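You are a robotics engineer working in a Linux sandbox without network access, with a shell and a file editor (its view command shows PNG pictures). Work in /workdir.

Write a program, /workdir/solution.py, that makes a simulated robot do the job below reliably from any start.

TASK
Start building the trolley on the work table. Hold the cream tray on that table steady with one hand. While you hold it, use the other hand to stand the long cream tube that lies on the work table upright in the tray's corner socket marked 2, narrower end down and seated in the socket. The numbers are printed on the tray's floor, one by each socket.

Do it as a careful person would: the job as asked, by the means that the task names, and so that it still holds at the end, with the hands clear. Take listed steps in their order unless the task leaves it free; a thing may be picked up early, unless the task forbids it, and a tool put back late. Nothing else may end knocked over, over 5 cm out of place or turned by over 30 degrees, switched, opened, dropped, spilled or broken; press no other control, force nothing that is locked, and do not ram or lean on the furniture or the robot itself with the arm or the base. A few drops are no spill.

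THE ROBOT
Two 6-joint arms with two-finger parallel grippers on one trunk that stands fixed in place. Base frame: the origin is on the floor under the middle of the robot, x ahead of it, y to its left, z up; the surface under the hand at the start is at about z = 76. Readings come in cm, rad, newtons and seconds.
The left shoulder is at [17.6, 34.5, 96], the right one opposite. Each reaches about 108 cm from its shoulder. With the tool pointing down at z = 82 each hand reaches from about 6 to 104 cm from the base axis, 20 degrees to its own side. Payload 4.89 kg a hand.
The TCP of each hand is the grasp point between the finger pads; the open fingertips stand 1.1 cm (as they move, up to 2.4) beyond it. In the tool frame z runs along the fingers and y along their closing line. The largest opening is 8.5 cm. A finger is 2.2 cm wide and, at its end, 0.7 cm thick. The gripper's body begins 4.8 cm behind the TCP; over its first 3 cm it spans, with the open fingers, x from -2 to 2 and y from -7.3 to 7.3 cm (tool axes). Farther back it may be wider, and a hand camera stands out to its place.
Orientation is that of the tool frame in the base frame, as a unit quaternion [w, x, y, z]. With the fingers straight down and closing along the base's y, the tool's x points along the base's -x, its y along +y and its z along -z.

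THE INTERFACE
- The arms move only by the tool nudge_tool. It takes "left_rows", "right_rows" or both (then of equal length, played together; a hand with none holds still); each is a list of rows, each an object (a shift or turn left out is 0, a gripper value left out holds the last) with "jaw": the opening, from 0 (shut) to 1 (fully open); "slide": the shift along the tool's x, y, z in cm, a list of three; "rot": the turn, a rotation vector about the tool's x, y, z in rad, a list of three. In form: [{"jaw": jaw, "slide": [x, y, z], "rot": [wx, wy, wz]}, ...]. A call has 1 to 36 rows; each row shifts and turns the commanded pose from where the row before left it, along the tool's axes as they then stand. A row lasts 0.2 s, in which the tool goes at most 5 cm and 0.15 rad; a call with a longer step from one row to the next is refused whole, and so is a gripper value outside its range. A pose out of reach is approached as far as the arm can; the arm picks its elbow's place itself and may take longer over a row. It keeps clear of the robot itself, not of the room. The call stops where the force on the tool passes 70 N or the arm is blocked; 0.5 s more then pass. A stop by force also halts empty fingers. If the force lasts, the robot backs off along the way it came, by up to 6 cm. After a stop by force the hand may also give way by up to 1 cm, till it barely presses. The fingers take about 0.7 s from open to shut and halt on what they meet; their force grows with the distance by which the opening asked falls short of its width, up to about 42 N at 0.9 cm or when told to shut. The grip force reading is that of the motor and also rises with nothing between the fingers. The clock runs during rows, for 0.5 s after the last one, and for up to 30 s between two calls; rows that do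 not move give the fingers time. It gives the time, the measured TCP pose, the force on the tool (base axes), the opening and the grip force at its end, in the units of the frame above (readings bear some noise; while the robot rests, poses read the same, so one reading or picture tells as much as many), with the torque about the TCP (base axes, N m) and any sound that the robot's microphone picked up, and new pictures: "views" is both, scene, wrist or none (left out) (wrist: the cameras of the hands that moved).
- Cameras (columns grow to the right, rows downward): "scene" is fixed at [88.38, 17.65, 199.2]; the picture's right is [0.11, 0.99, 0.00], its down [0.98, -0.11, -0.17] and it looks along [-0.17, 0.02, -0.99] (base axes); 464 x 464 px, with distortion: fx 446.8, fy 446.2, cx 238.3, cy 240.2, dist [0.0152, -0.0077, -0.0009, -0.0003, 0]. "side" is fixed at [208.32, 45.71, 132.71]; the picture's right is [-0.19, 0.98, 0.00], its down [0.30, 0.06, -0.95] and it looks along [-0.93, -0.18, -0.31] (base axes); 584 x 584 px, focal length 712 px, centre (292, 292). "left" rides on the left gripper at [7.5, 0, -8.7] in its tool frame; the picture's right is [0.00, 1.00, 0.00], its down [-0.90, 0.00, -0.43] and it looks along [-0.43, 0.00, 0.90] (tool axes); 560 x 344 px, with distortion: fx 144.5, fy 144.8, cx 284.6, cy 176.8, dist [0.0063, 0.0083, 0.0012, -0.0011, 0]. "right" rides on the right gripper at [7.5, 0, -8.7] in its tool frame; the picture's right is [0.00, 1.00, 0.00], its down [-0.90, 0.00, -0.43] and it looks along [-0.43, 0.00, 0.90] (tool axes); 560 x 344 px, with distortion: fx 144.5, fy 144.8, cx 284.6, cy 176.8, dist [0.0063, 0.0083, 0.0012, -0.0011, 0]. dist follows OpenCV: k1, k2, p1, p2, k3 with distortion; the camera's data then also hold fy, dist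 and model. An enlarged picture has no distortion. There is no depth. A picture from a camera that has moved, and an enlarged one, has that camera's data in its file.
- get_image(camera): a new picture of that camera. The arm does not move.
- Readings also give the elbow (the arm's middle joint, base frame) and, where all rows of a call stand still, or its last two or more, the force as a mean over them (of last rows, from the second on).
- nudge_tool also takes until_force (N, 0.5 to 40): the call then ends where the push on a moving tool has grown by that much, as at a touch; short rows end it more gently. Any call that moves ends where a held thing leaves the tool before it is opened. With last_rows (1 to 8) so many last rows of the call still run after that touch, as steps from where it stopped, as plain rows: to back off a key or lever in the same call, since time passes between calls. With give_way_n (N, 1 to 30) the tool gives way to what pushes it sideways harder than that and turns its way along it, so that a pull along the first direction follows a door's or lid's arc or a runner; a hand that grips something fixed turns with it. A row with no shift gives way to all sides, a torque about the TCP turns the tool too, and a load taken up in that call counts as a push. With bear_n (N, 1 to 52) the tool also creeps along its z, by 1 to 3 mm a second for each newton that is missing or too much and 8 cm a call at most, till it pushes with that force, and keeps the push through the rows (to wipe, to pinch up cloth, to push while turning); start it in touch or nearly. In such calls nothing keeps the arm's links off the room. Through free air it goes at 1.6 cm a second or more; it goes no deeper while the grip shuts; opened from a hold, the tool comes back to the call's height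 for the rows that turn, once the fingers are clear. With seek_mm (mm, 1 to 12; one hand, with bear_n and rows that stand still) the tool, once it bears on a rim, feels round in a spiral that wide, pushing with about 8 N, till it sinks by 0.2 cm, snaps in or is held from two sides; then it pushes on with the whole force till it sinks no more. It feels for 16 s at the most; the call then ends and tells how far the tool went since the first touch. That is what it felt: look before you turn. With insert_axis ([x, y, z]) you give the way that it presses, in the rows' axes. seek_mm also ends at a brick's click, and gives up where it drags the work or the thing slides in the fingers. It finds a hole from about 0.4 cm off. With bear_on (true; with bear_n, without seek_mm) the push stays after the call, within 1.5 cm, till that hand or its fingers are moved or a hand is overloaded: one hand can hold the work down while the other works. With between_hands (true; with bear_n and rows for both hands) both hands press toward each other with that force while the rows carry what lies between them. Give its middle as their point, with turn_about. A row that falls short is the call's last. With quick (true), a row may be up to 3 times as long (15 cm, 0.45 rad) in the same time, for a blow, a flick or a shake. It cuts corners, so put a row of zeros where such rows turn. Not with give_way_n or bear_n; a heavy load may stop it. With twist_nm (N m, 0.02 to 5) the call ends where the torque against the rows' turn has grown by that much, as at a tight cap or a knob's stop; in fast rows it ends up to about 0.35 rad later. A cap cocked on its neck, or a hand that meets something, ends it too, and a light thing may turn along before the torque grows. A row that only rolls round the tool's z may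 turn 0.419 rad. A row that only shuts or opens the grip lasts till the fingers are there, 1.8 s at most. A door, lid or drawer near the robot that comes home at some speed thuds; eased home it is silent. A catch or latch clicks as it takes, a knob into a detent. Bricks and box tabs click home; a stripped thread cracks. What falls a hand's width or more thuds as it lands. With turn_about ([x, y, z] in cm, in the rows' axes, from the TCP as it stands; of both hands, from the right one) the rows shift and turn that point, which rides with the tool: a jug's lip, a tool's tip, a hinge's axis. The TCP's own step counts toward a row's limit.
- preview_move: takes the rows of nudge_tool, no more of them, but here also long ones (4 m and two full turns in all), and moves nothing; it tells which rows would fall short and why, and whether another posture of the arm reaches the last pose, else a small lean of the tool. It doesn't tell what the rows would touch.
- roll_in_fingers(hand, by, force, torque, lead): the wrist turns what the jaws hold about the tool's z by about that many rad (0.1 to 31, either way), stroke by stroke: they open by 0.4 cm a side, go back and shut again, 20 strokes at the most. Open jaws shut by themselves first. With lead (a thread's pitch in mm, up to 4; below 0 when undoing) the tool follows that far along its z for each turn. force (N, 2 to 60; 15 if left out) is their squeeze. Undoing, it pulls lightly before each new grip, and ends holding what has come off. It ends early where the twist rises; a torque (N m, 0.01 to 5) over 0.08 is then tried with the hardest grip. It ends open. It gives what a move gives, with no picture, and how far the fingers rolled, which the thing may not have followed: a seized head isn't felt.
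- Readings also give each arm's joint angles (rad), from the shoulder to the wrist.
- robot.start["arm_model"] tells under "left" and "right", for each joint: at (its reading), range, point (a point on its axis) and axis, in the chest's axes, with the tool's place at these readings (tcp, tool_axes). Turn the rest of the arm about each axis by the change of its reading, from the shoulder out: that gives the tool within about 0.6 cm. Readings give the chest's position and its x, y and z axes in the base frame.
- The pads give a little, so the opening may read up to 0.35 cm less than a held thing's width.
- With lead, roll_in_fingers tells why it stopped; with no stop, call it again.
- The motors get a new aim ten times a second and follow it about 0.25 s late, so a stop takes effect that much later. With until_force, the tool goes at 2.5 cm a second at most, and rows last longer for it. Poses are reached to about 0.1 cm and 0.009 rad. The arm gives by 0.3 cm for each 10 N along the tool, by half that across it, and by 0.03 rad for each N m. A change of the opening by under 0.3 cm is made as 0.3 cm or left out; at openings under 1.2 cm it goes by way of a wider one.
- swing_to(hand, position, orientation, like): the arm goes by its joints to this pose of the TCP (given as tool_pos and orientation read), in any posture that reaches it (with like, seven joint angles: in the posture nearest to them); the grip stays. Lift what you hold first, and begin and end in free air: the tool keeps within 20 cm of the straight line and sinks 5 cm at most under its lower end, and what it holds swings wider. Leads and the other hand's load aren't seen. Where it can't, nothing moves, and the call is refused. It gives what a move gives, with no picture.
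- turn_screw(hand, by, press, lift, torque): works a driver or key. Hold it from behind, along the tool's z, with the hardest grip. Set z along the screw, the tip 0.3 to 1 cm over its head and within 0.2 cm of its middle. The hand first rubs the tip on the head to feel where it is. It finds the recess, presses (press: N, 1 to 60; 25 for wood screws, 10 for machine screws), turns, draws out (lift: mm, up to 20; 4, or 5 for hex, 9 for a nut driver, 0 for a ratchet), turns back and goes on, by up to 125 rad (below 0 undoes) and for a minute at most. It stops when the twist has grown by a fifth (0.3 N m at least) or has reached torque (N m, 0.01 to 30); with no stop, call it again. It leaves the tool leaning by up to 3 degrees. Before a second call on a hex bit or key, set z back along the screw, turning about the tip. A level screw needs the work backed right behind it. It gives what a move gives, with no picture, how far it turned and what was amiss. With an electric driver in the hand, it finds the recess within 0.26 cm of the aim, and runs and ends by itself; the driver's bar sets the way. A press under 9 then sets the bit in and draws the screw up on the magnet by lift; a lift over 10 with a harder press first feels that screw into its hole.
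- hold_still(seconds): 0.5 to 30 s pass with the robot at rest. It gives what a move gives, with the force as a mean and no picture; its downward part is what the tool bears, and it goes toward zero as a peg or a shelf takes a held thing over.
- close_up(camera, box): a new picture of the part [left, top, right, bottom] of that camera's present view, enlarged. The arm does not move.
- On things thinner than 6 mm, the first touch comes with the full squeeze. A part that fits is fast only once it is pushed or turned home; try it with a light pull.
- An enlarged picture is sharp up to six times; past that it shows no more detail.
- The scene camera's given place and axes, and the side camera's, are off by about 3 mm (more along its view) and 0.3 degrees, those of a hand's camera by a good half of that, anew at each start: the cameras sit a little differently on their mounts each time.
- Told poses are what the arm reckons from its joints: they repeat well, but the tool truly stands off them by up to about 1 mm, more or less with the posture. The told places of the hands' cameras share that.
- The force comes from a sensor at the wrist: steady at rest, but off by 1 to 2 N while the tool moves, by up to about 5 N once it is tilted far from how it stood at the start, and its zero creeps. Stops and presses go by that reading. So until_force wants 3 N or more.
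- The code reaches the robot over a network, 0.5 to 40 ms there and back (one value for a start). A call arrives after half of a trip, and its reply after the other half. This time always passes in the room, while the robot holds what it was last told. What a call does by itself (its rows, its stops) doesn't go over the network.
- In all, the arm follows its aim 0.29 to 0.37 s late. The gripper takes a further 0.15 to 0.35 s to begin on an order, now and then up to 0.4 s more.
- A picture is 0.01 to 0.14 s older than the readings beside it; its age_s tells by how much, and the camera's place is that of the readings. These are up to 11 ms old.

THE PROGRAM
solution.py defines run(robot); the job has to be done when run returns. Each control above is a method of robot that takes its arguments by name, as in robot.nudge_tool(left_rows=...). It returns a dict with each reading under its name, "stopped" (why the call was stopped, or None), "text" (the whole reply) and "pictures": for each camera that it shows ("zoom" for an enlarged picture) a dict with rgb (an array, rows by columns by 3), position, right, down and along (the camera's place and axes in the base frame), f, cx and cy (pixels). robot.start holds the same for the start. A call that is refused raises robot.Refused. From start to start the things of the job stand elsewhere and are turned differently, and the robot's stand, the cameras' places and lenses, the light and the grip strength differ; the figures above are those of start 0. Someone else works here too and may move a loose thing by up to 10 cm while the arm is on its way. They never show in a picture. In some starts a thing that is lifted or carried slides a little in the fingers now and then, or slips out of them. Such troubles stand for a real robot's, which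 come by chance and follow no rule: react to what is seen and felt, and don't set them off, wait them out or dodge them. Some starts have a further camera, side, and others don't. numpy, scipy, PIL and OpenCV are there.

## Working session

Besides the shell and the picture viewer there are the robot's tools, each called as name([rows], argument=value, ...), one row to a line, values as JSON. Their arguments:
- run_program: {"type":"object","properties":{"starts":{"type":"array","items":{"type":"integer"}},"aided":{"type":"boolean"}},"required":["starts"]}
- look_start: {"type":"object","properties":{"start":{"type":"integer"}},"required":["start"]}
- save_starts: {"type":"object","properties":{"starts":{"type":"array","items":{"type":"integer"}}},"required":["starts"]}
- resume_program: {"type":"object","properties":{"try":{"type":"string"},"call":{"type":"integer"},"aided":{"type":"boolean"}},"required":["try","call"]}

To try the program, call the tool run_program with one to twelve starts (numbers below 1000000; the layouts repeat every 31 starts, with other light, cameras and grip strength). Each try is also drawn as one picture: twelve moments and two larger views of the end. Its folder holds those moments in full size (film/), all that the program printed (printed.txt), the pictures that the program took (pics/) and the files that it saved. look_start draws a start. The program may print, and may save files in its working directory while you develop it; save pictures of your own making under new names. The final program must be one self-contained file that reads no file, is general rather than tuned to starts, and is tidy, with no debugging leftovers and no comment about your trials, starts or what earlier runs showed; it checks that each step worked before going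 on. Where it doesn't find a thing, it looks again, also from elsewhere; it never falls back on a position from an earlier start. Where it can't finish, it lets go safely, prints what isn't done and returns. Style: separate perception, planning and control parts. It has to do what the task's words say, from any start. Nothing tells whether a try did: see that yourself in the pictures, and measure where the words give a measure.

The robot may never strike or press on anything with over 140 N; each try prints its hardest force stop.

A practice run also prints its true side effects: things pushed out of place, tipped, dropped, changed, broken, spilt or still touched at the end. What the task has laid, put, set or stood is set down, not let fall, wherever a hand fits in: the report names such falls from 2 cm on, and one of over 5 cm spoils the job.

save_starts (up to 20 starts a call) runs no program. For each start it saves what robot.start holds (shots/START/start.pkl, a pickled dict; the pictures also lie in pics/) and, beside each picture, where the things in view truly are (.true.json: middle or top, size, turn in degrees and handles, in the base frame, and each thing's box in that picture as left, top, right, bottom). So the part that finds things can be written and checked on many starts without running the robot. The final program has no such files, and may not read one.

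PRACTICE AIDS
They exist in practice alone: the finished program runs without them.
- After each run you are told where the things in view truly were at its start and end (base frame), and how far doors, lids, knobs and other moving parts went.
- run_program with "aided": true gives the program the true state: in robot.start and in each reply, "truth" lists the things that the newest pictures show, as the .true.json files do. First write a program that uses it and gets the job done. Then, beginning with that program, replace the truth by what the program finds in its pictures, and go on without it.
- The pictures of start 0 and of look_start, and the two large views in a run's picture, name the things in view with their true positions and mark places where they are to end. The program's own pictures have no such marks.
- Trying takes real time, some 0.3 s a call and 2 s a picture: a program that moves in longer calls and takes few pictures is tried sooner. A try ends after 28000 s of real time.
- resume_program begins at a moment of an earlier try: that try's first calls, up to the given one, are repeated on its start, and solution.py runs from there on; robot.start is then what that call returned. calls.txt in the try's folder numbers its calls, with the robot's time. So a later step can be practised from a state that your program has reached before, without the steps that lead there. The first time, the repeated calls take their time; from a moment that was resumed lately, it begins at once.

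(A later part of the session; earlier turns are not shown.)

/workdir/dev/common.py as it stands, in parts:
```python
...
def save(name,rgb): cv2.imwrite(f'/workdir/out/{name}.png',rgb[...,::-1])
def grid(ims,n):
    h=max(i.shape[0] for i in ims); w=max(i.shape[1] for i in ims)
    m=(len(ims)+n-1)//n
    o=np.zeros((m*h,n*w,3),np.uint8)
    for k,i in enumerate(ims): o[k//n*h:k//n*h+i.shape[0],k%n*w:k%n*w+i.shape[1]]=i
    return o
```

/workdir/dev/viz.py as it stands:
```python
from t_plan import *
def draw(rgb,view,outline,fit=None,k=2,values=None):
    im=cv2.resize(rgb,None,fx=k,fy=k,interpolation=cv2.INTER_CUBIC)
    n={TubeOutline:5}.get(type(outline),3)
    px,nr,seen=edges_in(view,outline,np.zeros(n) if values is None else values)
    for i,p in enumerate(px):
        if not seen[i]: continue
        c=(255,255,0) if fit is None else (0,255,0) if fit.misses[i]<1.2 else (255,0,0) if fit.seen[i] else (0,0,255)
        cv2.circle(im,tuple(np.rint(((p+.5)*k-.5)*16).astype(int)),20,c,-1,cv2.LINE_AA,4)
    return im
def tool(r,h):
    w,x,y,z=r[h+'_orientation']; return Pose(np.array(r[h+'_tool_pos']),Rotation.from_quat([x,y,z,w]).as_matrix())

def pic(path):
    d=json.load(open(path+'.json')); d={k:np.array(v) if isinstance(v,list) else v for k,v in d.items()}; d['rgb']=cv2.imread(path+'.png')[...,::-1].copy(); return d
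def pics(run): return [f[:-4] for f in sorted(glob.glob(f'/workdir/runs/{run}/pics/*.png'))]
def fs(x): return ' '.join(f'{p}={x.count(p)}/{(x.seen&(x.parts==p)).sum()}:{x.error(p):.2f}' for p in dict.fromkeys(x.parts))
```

```bash
cd /workdir; ls runs/016_start10; sed -n '/^MODE/,$p' runs/016_start10/log.txt | cut -c1-170 | grep -v "# pic" | head -90
```

```text
calls.txt
film
film.png
log.txt
pics
printed.txt
setup.png
solution.py
MODE in [63.3 21.6 77.8] [-0.94 -0.34  0.  ]
[([63.3, 21.6, 78.8], -70.0)]
withdraw 
survey 
    refine -> Fit(Tray([66.51 20.79],73.6,s=[95.16 29.53]) ring=77/80:0.57 wall=57/96:1.00)
  find_tray -> Tray([66.51 20.79],73.6,s=[95.16 29.53])
    refine -> Fit(Tube([79.25 27.56 78.29],[ 0.942  0.336 -0.001]) body=88/88:0.06 spigot=0/12:2.00 collar=2/12:1.55 tip=11/11:0.05 butt=0/11:1.77)
    refine -> Fit(Tube([79.2  27.58 78.74],[ 0.942  0.337 -0.001]) body=88/88:0.04 spigot=0/12:2.00 collar=6/12:1.43 tip=11/11:0.04 butt=9/11:0.63)
    refine -> Fit(Tube([47.15 16.13 78.9 ],[-0.942 -0.337  0.001]) body=88/88:0.05 spigot=12/12:0.23 collar=12/12:0.02 tip=9/11:0.53 butt=11/11:0.06)
  find_tube -> (Tube([47.23 16.12 78.06],[-0.942 -0.336  0.   ]), Room)
stand Roles(left,-8,0.41) Grip(12.0,30,1,8.5)
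  take left Grip(12.0,30,1,8.5)
    | t=59.2 left n=3 [41.24, 61.94, 107.81] F=[0.2, -0.7, -0.2] w=8.53 g=0.2 
    | t=63.1 left n=16 [58.5, 20.21, 88.01] F=[-0.2, 0.3, 0.1] w=8.53 g=0.1 
      refine -> Fit(Tube([47.45 15.89 78.95],[-0.943 -0.332  0.001]) body=23/24:0.15 spigot=12/12:0.10 collar=0/0:2.00 tip=11/11:0.25 butt=0/0:2.00)
    tube_under -> Tube([47.45 15.89 78.06],[-0.943 -0.332  0.   ])
    | t=66.6 left n=11 [58.77, 19.81, 82.61] F=[-0.2, 0.0, 0.9] w=8.53 g=0.1 
      refine -> Fit(Tube([47.45 15.9  78.9 ],[-0.944 -0.331  0.002]) body=24/24:0.12 spigot=12/12:0.13 collar=0/0:2.00 tip=6/11:1.01 butt=0/0:2.00)
    tube_under -> None
Trying again: the tube is no longer where it was seen.
withdraw 
  | t=68.8 left n=4 [58.81, 19.82, 87.49] F=[0.0, 0.2, -0.4] w=8.53 g=0.1 
  | t=72.7 left n=16 [41.5, 62.02, 107.98] F=[0.0, -0.7, -0.8] w=8.53 g=0.1 
survey 
    refine -> Fit(Tray([66.51 20.79],73.6,s=[95.16 29.54]) ring=77/80:0.56 wall=54/96:1.00)
  find_tray -> Tray([66.51 20.79],73.6,s=[95.16 29.54])
    refine -> Fit(Tube([79.24 27.56 78.33],[ 0.942  0.336 -0.001]) body=88/88:0.05 spigot=0/12:2.00 collar=4/12:1.54 tip=11/11:0.06 butt=3/11:1.50)
    refine -> Fit(Tube([79.2  27.58 78.73],[ 0.942  0.337 -0.002]) body=88/88:0.04 spigot=0/12:2.00 collar=6/12:1.44 tip=11/11:0.04 butt=9/11:0.54)
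    refine -> Fit(Tube([47.15 16.13 78.91],[-0.942 -0.337  0.002]) body=88/88:0.05 spigot=12/12:0.23 collar=12/12:0.03 tip=9/11:0.49 butt=11/11:0.04)
  find_tube -> (Tube([47.23 16.12 78.06],[-0.942 -0.336  0.   ]), Room)
stand Roles(left,-8,0.41) Grip(12.0,30,1,8.5)
  take left Grip(12.0,30,1,8.5)
    | t=77.4 left n=3 [41.52, 62.0, 107.98] F=[0.4, -0.7, -0.7] w=8.53 g=0.0 
    | t=81.4 left n=16 [58.35, 20.18, 87.89] F=[-0.1, 0.3, 0.3] w=8.53 g=0.1 
      refine -> Fit(Tube([47.44 15.9  78.93],[-0.944 -0.331  0.009]) body=22/22:0.12 spigot=12/12:0.16 collar=0/0:2.00 tip=10/11:0.43 butt=0/0:2.00)
    tube_under -> Tube([47.44 15.9  78.06],[-0.944 -0.331  0.   ])
    | t=84.9 left n=11 [58.82, 19.89, 82.56] F=[-0.1, 0.4, 0.4] w=8.53 g=0.0 
      refine -> Fit(Tube([47.47 15.91 78.92],[-0.944 -0.331  0.003]) body=24/24:0.12 spigot=12/12:0.11 collar=0/0:2.00 tip=8/11:0.72 butt=0/0:2.00)
    tube_under -> Tube([47.47 15.91 78.06],[-0.944 -0.331  0.   ])
    | t=87.6 left n=7 [58.81, 19.89, 79.03] F=[-0.2, 0.2, 0.5] w=8.53 g=0.1 
      refine -> Fit(Tube([47.49 15.92 78.89],[-0.943 -0.332  0.003]) body=24/24:0.11 spigot=12/12:0.17 collar=0/0:2.00 tip=9/11:0.48 butt=0/0:2.00)
    tube_under -> Tube([47.49 15.92 78.06],[-0.943 -0.332  0.   ])
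    | t=90.5 left n=3 [59.04, 19.92, 79.67] F=[1.1, 2.1, 14.9] w=3.45 g=29.2 
    | t=92.6 left n=7 [58.87, 19.88, 88.06] F=[-0.5, 0.3, -0.9] w=3.45 g=28.9 
  measure_held 
      refine -> Fit(Tube([47.28 15.78 87.31],[-0.942 -0.334  0.045]) body=24/24:0.34 spigot=12/12:0.20 collar=0/0:2.00 tip=11/11:0.34 butt=0/0:2.00)
    tube_in -> Tube([10.3  -0.08  6.75],[ 0.89  -0.008  0.457])
  | t=97.4 left n=19 [88.13, 28.04, 97.18] F=[-1.0, -0.4, -3.5] w=3.45 g=29.4 
  measure_held 
      refine -> Fit(Tube([89.41 27.82 84.99],[ 0.036 -0.005 -0.999]) body=24/24:0.09 spigot=11/12:0.27 collar=0/0:2.00 tip=10/11:0.33 butt=0/0:2.00)
    tube_in -> Tube([10.24 -0.1   6.75],[ 0.871 -0.005  0.491])
  hold_tray Roles(left,-8,0.41)
    | t=99.2 right n=3 [41.36, -61.91, 107.99] F=[-0.6, 0.5, 0.7] w=5.05 g=0.0 
    | t=104.6 right n=23 [49.29, 7.89, 88.8] F=[-0.4, -0.2, 0.5] w=5.05 g=0.1 
      refine -> Fit(Tray([66.73 20.62],73.6,s=[95.37 29.38]) ring=10/20:1.06 wall=23/23:0.16)
    tray_under -> Tray([66.48 20.69],73.6,s=[95.13 29.44])
    | t=107.9 right n=12 [49.54, 7.83, 83.27] F=[0.2, 0.5, 1.4] w=4.99 g=0.1 
      refine -> Fit(Tray([67.82 20.28],73.6,s=[96.47 29.04]) ring=8/20:1.42 wall=7/13:1.09)
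    tray_under -> None
Trying again: the tray is no longer where it was seen.
withdraw 
  put_back 
      refine -> Fit(Tray([66.34 20.8 ],73.5,s=[95.   29.53]) ring=47/80:1.07 wall=52/96:1.11)
    find_tray -> Tray([66.34 20.8 ],73.5,s=[95.   29.53])
    lay Tube([32.09 -4.06 77.76],[-0.966  0.259  0.   ])
Trying again: something is where the left arm should go.
withdraw 
  put_back 
      refine -> Fit(Tray([66.32 20.8 ],73.5,s=[94.98 29.53]) ring=45/80:1.11 wall=51/96:1.10)
    find_tray -> Tray([66.32 20.8 ],73.5,s=[94.98 29.53])
    lay Tube([32.09 -4.06 77.76],[-0.966  0.259  0.   ])
Trying again: something is where the left arm should go.
withdraw 
  put_back 
      refine -> Fit(Tray([66.53 20.77],73.4,s=[95.2  29.43]) ring=46/80:1.06 wall=62/96:1.13)
    find_tray -> Tray([66.53 20.77],73.4,s=[95.2  29.43])
    lay Tube([32.09 -4.06 77.76],[-0.966  0.259  0.   ])
Trying again: something is where the left arm should go.
withdraw 
  put_back 
      refine -> Fit(Tray([66.31 20.82],73.5,s=[94.97 29.55]) ring=45/80:1.10 wall=50/96:1.11)
    find_tray -> Tray([66.31 20.82],73.5,s=[94.97 29.55])
    lay Tube([32.09 -4.06 77.76],[-0.966  0.259  0.   ])
Trying again: something is where the left arm should go.
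withdraw 
  put_back 
      refine -> Fit(Tray([66.52 20.78],73.4,s=[95.2  29.43]) ring=45/80:1.05 wall=62/96:1.13)
    find_tray -> Tray([66.52 20.78],73.4,s=[95.2  29.43])
    lay Tube([32.09 -4.06 77.76],[-0.966  0.259  0.   ])
Trying again: something is where the left arm should go.
```

View /workdir/runs/016_start10/film.png

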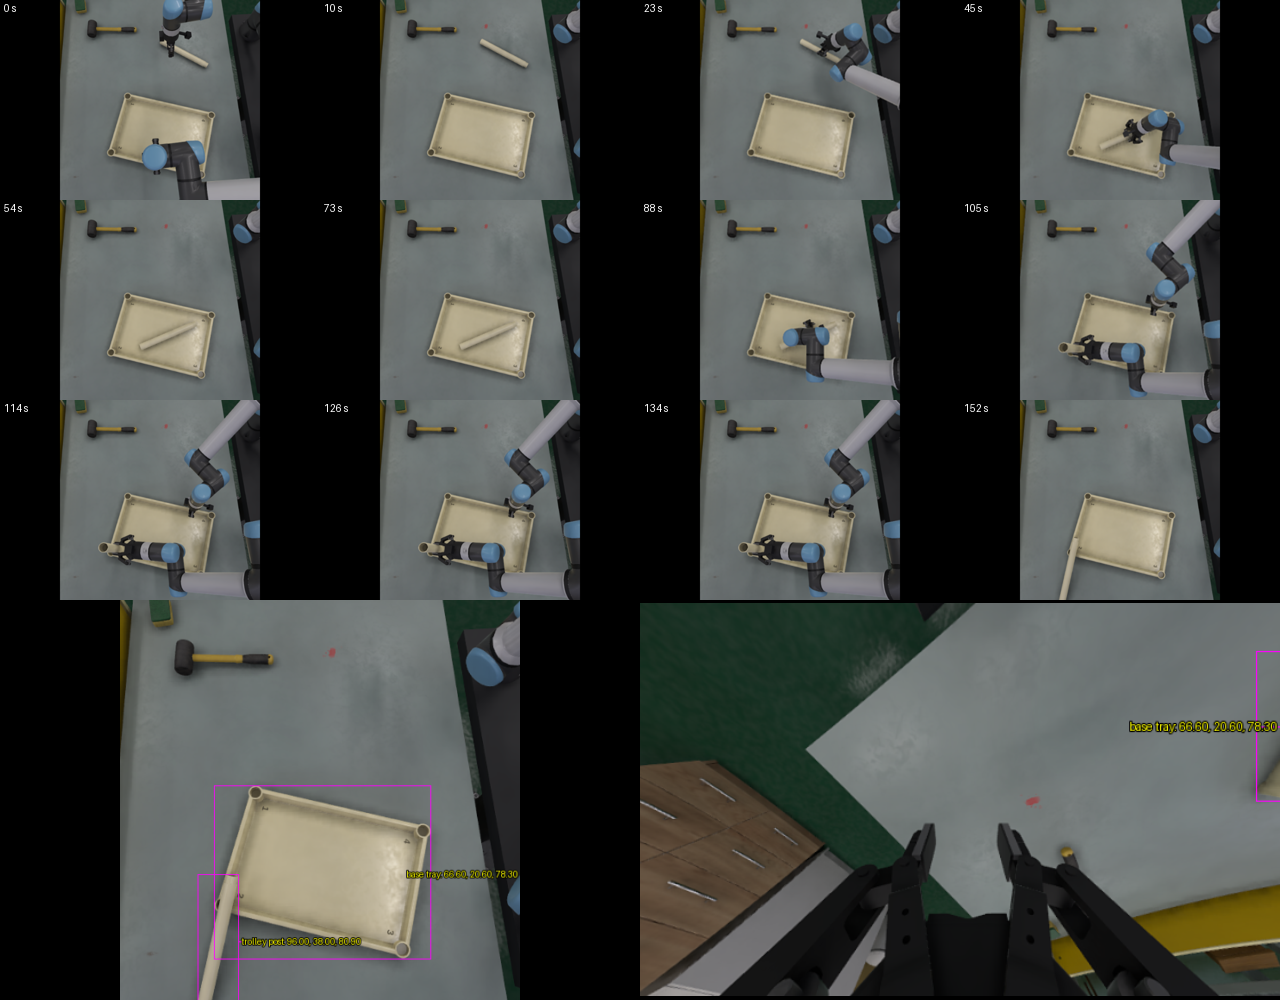

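```bash
cd /workdir; sed -n '/^MODE/,$p' runs/016_start13/log.txt | cut -c1-170 | grep -v "# pic" | sed -n 8,18p; echo; grep -B14 "^setup" runs/016_start15/log.txt | cut -c1-170 | grep -v "# pic" | sed -n 10,42p; echo; grep -B6 "^setup" runs/016_start14/log.txt | cut -c1-170 | grep -v "# pic" | sed -n 10,28p
cd dev; python - <<'E'
from viz import *
ims=[]
for s in (9,13,14,15): ims.append(cv2.imread(f'/workdir/runs/016_start{s}/setup.png')[...,::-1])
L=[l for l in open('/workdir/runs/016_start13/calls.txt')]
ps=pics('016_start13'); ims+= [pic(p)['rgb'] for p in ps[-2:]]
ps=[p for p in pics('016_start10') if p.endswith('right')]; ims+= [pic(p)['rgb'] for p in ps[-2:]]
save('a',grid(ims,4))
E
```

```text
  find_tube -> None
    refine -> Fit(Tube([84.03 43.02 78.16],[ 0.295  0.956 -0.004]) body=32/88:1.37 spigot=12/12:0.33 collar=6/12:1.07 tip=9/11:0.67 butt=8/11:0.71)
  find_tube -> None
  | t=69.6 left n=13 [44.41, 21.72, 118.19] F=[-0.1, -0.6, -2.0] w=8.51 g=0.1 
    refine -> Fit(Tube([83.54 57.98 77.84],[-0.351  0.936  0.002]) body=70/88:0.51 spigot=1/12:1.80 collar=12/12:0.06 tip=9/11:0.69 butt=0/11:2.00)
    refine -> Fit(Tube([82.04 57.02 79.03],[-0.362  0.932  0.004]) body=72/88:0.84 spigot=6/12:1.02 collar=11/11:0.48 tip=8/11:0.68 butt=0/10:2.00)
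    refine -> Fit(Tube([92.72 24.25 80.33],[ 0.355 -0.935 -0.004]) body=72/88:0.55 spigot=6/9:0.80 collar=12/12:0.56 tip=0/8:2.00 butt=8/11:0.84)
    refine -> Fit(Tube([82.59 43.26 78.61],[0.258 0.966 0.007]) body=71/88:0.50 spigot=0/12:2.00 collar=1/12:1.88 tip=11/11:0.18 butt=10/11:0.46)
    refine -> Fit(Tube([82.58 43.25 78.63],[0.258 0.966 0.007]) body=70/88:0.50 spigot=0/12:2.00 collar=1/12:1.89 tip=11/11:0.17 butt=10/11:0.45)
    refine -> Fit(Tube([73.88 10.35 78.28],[-0.258 -0.966 -0.007]) body=71/88:0.47 spigot=6/12:1.03 collar=12/12:0.16 tip=10/11:0.31 butt=11/11:0.19)
  find_tube -> (Tube([73.82 10.41 78.06],[-0.258 -0.966  0.   ]), Room)

  | t=34.8 left n=7 [50.14, -29.98, 87.82] F=[0.1, -1.0, -0.5] w=3.44 g=31.6 
| t=39.1 left n=18 [59.62, 15.17, 87.68] F=[0.1, -0.6, -0.3] w=0.0 g=24.8 stopped in row 18 (left hand): the held 
setup the left hand didn't arrive: stopped in row 18 (left hand): the held thing left the tool; the commanded pose is now the measured one
--
    refine -> Fit(Tube([76.37 23.53 78.74],[ 1.    -0.006 -0.003]) body=88/88:0.15 spigot=0/12:2.00 collar=0/12:1.84 tip=11/11:0.03 butt=7/11:0.76)
    refine -> Fit(Tube([42.35 23.7  78.96],[-1.     0.006  0.003]) body=86/88:0.17 spigot=12/12:0.35 collar=12/12:0.08 tip=9/11:0.43 butt=11/11:0.04)
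  find_tube -> (Tube([42.37 23.76 78.06],[-1.     0.006  0.   ]), Room)
take left Grip(17.0,30,1,5.0)
  | t=55.3 left n=3 [41.36, 62.05, 107.84] F=[0.0, -0.3, -0.2] w=4.96 g=0.0 
  | t=58.9 left n=15 [59.3, 23.64, 88.04] F=[0.0, 0.9, 0.5] w=4.96 g=0.2 
    refine -> Fit(Tube([41.88 23.53 78.92],[-1.     0.01   0.001]) body=40/40:0.16 spigot=12/12:0.14 collar=0/0:2.00 tip=11/11:0.11 butt=0/0:2.00)
  tube_under -> Tube([41.88 23.53 78.06],[-1.    0.01  0.  ])
  | t=62.4 left n=11 [58.9, 23.44, 82.57] F=[-0.3, 0.7, 0.5] w=4.96 g=0.0 
    refine -> Fit(Tube([41.87 23.54 78.94],[-1.     0.009 -0.001]) body=38/38:0.14 spigot=10/12:0.39 collar=0/0:2.00 tip=11/11:0.13 butt=0/0:2.00)
  tube_under -> Tube([41.87 23.54 78.06],[-1.     0.009  0.   ])
  | t=65.5 left n=8 [58.82, 23.37, 79.48] F=[-0.3, 0.9, 1.3] w=4.96 g=0.3 stopped in row 8 (left hand): the force 
setup the left hand was stopped: stopped in row 8 (left hand): the force on the tool changed by as much as was asked; the commanded pose now lies on the row's line, as fa
--
    refine -> Fit(Tube([76.38 23.54 78.71],[ 1.    -0.006 -0.002]) body=88/88:0.14 spigot=0/12:2.00 collar=2/12:1.62 tip=11/11:0.03 butt=8/11:0.73)
    refine -> Fit(Tube([42.36 23.71 78.91],[-1.     0.006  0.002]) body=86/88:0.16 spigot=11/12:0.45 collar=12/12:0.09 tip=9/11:0.47 butt=11/11:0.03)
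  find_tube -> (Tube([42.38 23.78 78.06],[-1.     0.006  0.   ]), Room)
take left Grip(17.0,30,1,5.0)
  | t=75.5 left n=3 [41.23, 62.06, 107.75] F=[0.5, 0.1, 0.2] w=4.96 g=0.0 
  | t=79.2 left n=15 [59.55, 23.77, 88.0] F=[-0.2, 0.9, 0.5] w=4.96 g=0.1 
    refine -> Fit(Tube([41.85 23.51 78.92],[-1.     0.009 -0.   ]) body=40/40:0.10 spigot=12/12:0.10 collar=0/0:2.00 tip=11/11:0.11 butt=0/0:2.00)
  tube_under -> Tube([41.85 23.51 78.06],[-1.     0.009  0.   ])
  | t=82.6 left n=11 [58.87, 23.37, 82.61] F=[0.1, 0.6, 0.2] w=4.96 g=0.0 
    refine -> Fit(Tube([41.88 23.52 78.95],[-1.     0.009 -0.001]) body=37/38:0.15 spigot=10/12:0.33 collar=0/0:2.00 tip=11/11:0.15 butt=0/0:2.00)
  tube_under -> Tube([41.88 23.52 78.06],[-1.     0.009  0.   ])
  | t=85.7 left n=8 [58.92, 23.38, 79.5] F=[0.3, 0.3, 1.6] w=4.96 g=0.0 stopped in row 8 (left hand): the force 
setup the left hand was stopped: stopped in row 8 (left hand): the force on the tool changed by as much as was asked; the commanded pose now lies on the row's line, as fa
--
    refine -> Fit(Tube([76.37 23.53 78.74],[ 1.    -0.006 -0.002]) body=88/88:0.14 spigot=0/12:2.00 collar=0/12:1.84 tip=11/11:0.02 butt=7/11:0.82)

  tube_under -> Tube([45.13 -3.49 77.76],[-0.138  0.99   0.   ])
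  | t=58.3 left n=3 [47.44, -20.36, 78.79] F=[2.0, 0.0, 0.9] w=3.47 g=35.9 
  | t=60.2 left n=7 [47.46, -20.3, 87.75] F=[2.0, 0.1, 0.0] w=0.0 g=28.9 stopped in row 7 (left hand): the held t
setup the left hand was stopped: stopped in row 7 (left hand): the held thing left the tool; the commanded pose is now the measured one
--
    refine -> Fit(Tube([45.48 -2.84 78.  ],[-0.139  0.99   0.006]) body=38/38:0.07 spigot=10/12:0.51 collar=0/0:2.00 tip=8/8:0.05 butt=0/0:2.00)
  tube_under -> Tube([45.48 -2.84 77.76],[-0.139  0.99   0.   ])
  | t=89.8 left n=3 [47.85, -19.63, 78.85] F=[1.6, -0.1, 0.3] w=3.47 g=35.9 
  | t=91.9 left n=7 [47.86, -19.6, 87.82] F=[1.6, -0.3, -0.9] w=3.47 g=36.3 
| t=94.2 left n=17 [59.14, 0.87, 87.85] F=[1.7, -0.7, -0.2] w=0.0 g=22.4 stopped in row 10 (left hand): the held 
setup the left hand didn't arrive: stopped in row 10 (left hand): the held thing left the tool; the commanded pose is now the measured one
--
    refine -> Fit(Tube([ 16.5  -17.89  77.67],[-0.651  0.759  0.003]) body=88/88:0.06 spigot=12/12:0.10 collar=12/12:0.04 tip=11/11:0.50 butt=11/11:0.08)
    refine -> Fit(Tube([ 16.5  -17.91  77.62],[-0.651  0.759  0.003]) body=88/88:0.06 spigot=12/12:0.10 collar=12/12:0.04 tip=10/11:0.49 butt=11/11:0.06)
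    refine -> Fit(Tube([ 38.69 -43.67  77.72],[ 0.651 -0.759 -0.003]) body=88/88:0.06 spigot=0/12:2.00 collar=0/12:2.00 tip=11/11:0.11 butt=10/11:0.52)
  find_tube -> (Tube([ 16.5  -17.89  77.76],[-0.651  0.759  0.   ]), Room)
take left Grip(17.0,30,1,5.0)
  | t=108.2 left n=3 [41.48, 61.95, 107.84] F=[0.1, -0.2, 0.3] w=5.04 g=0.0 
setup something is where the left arm should go
```

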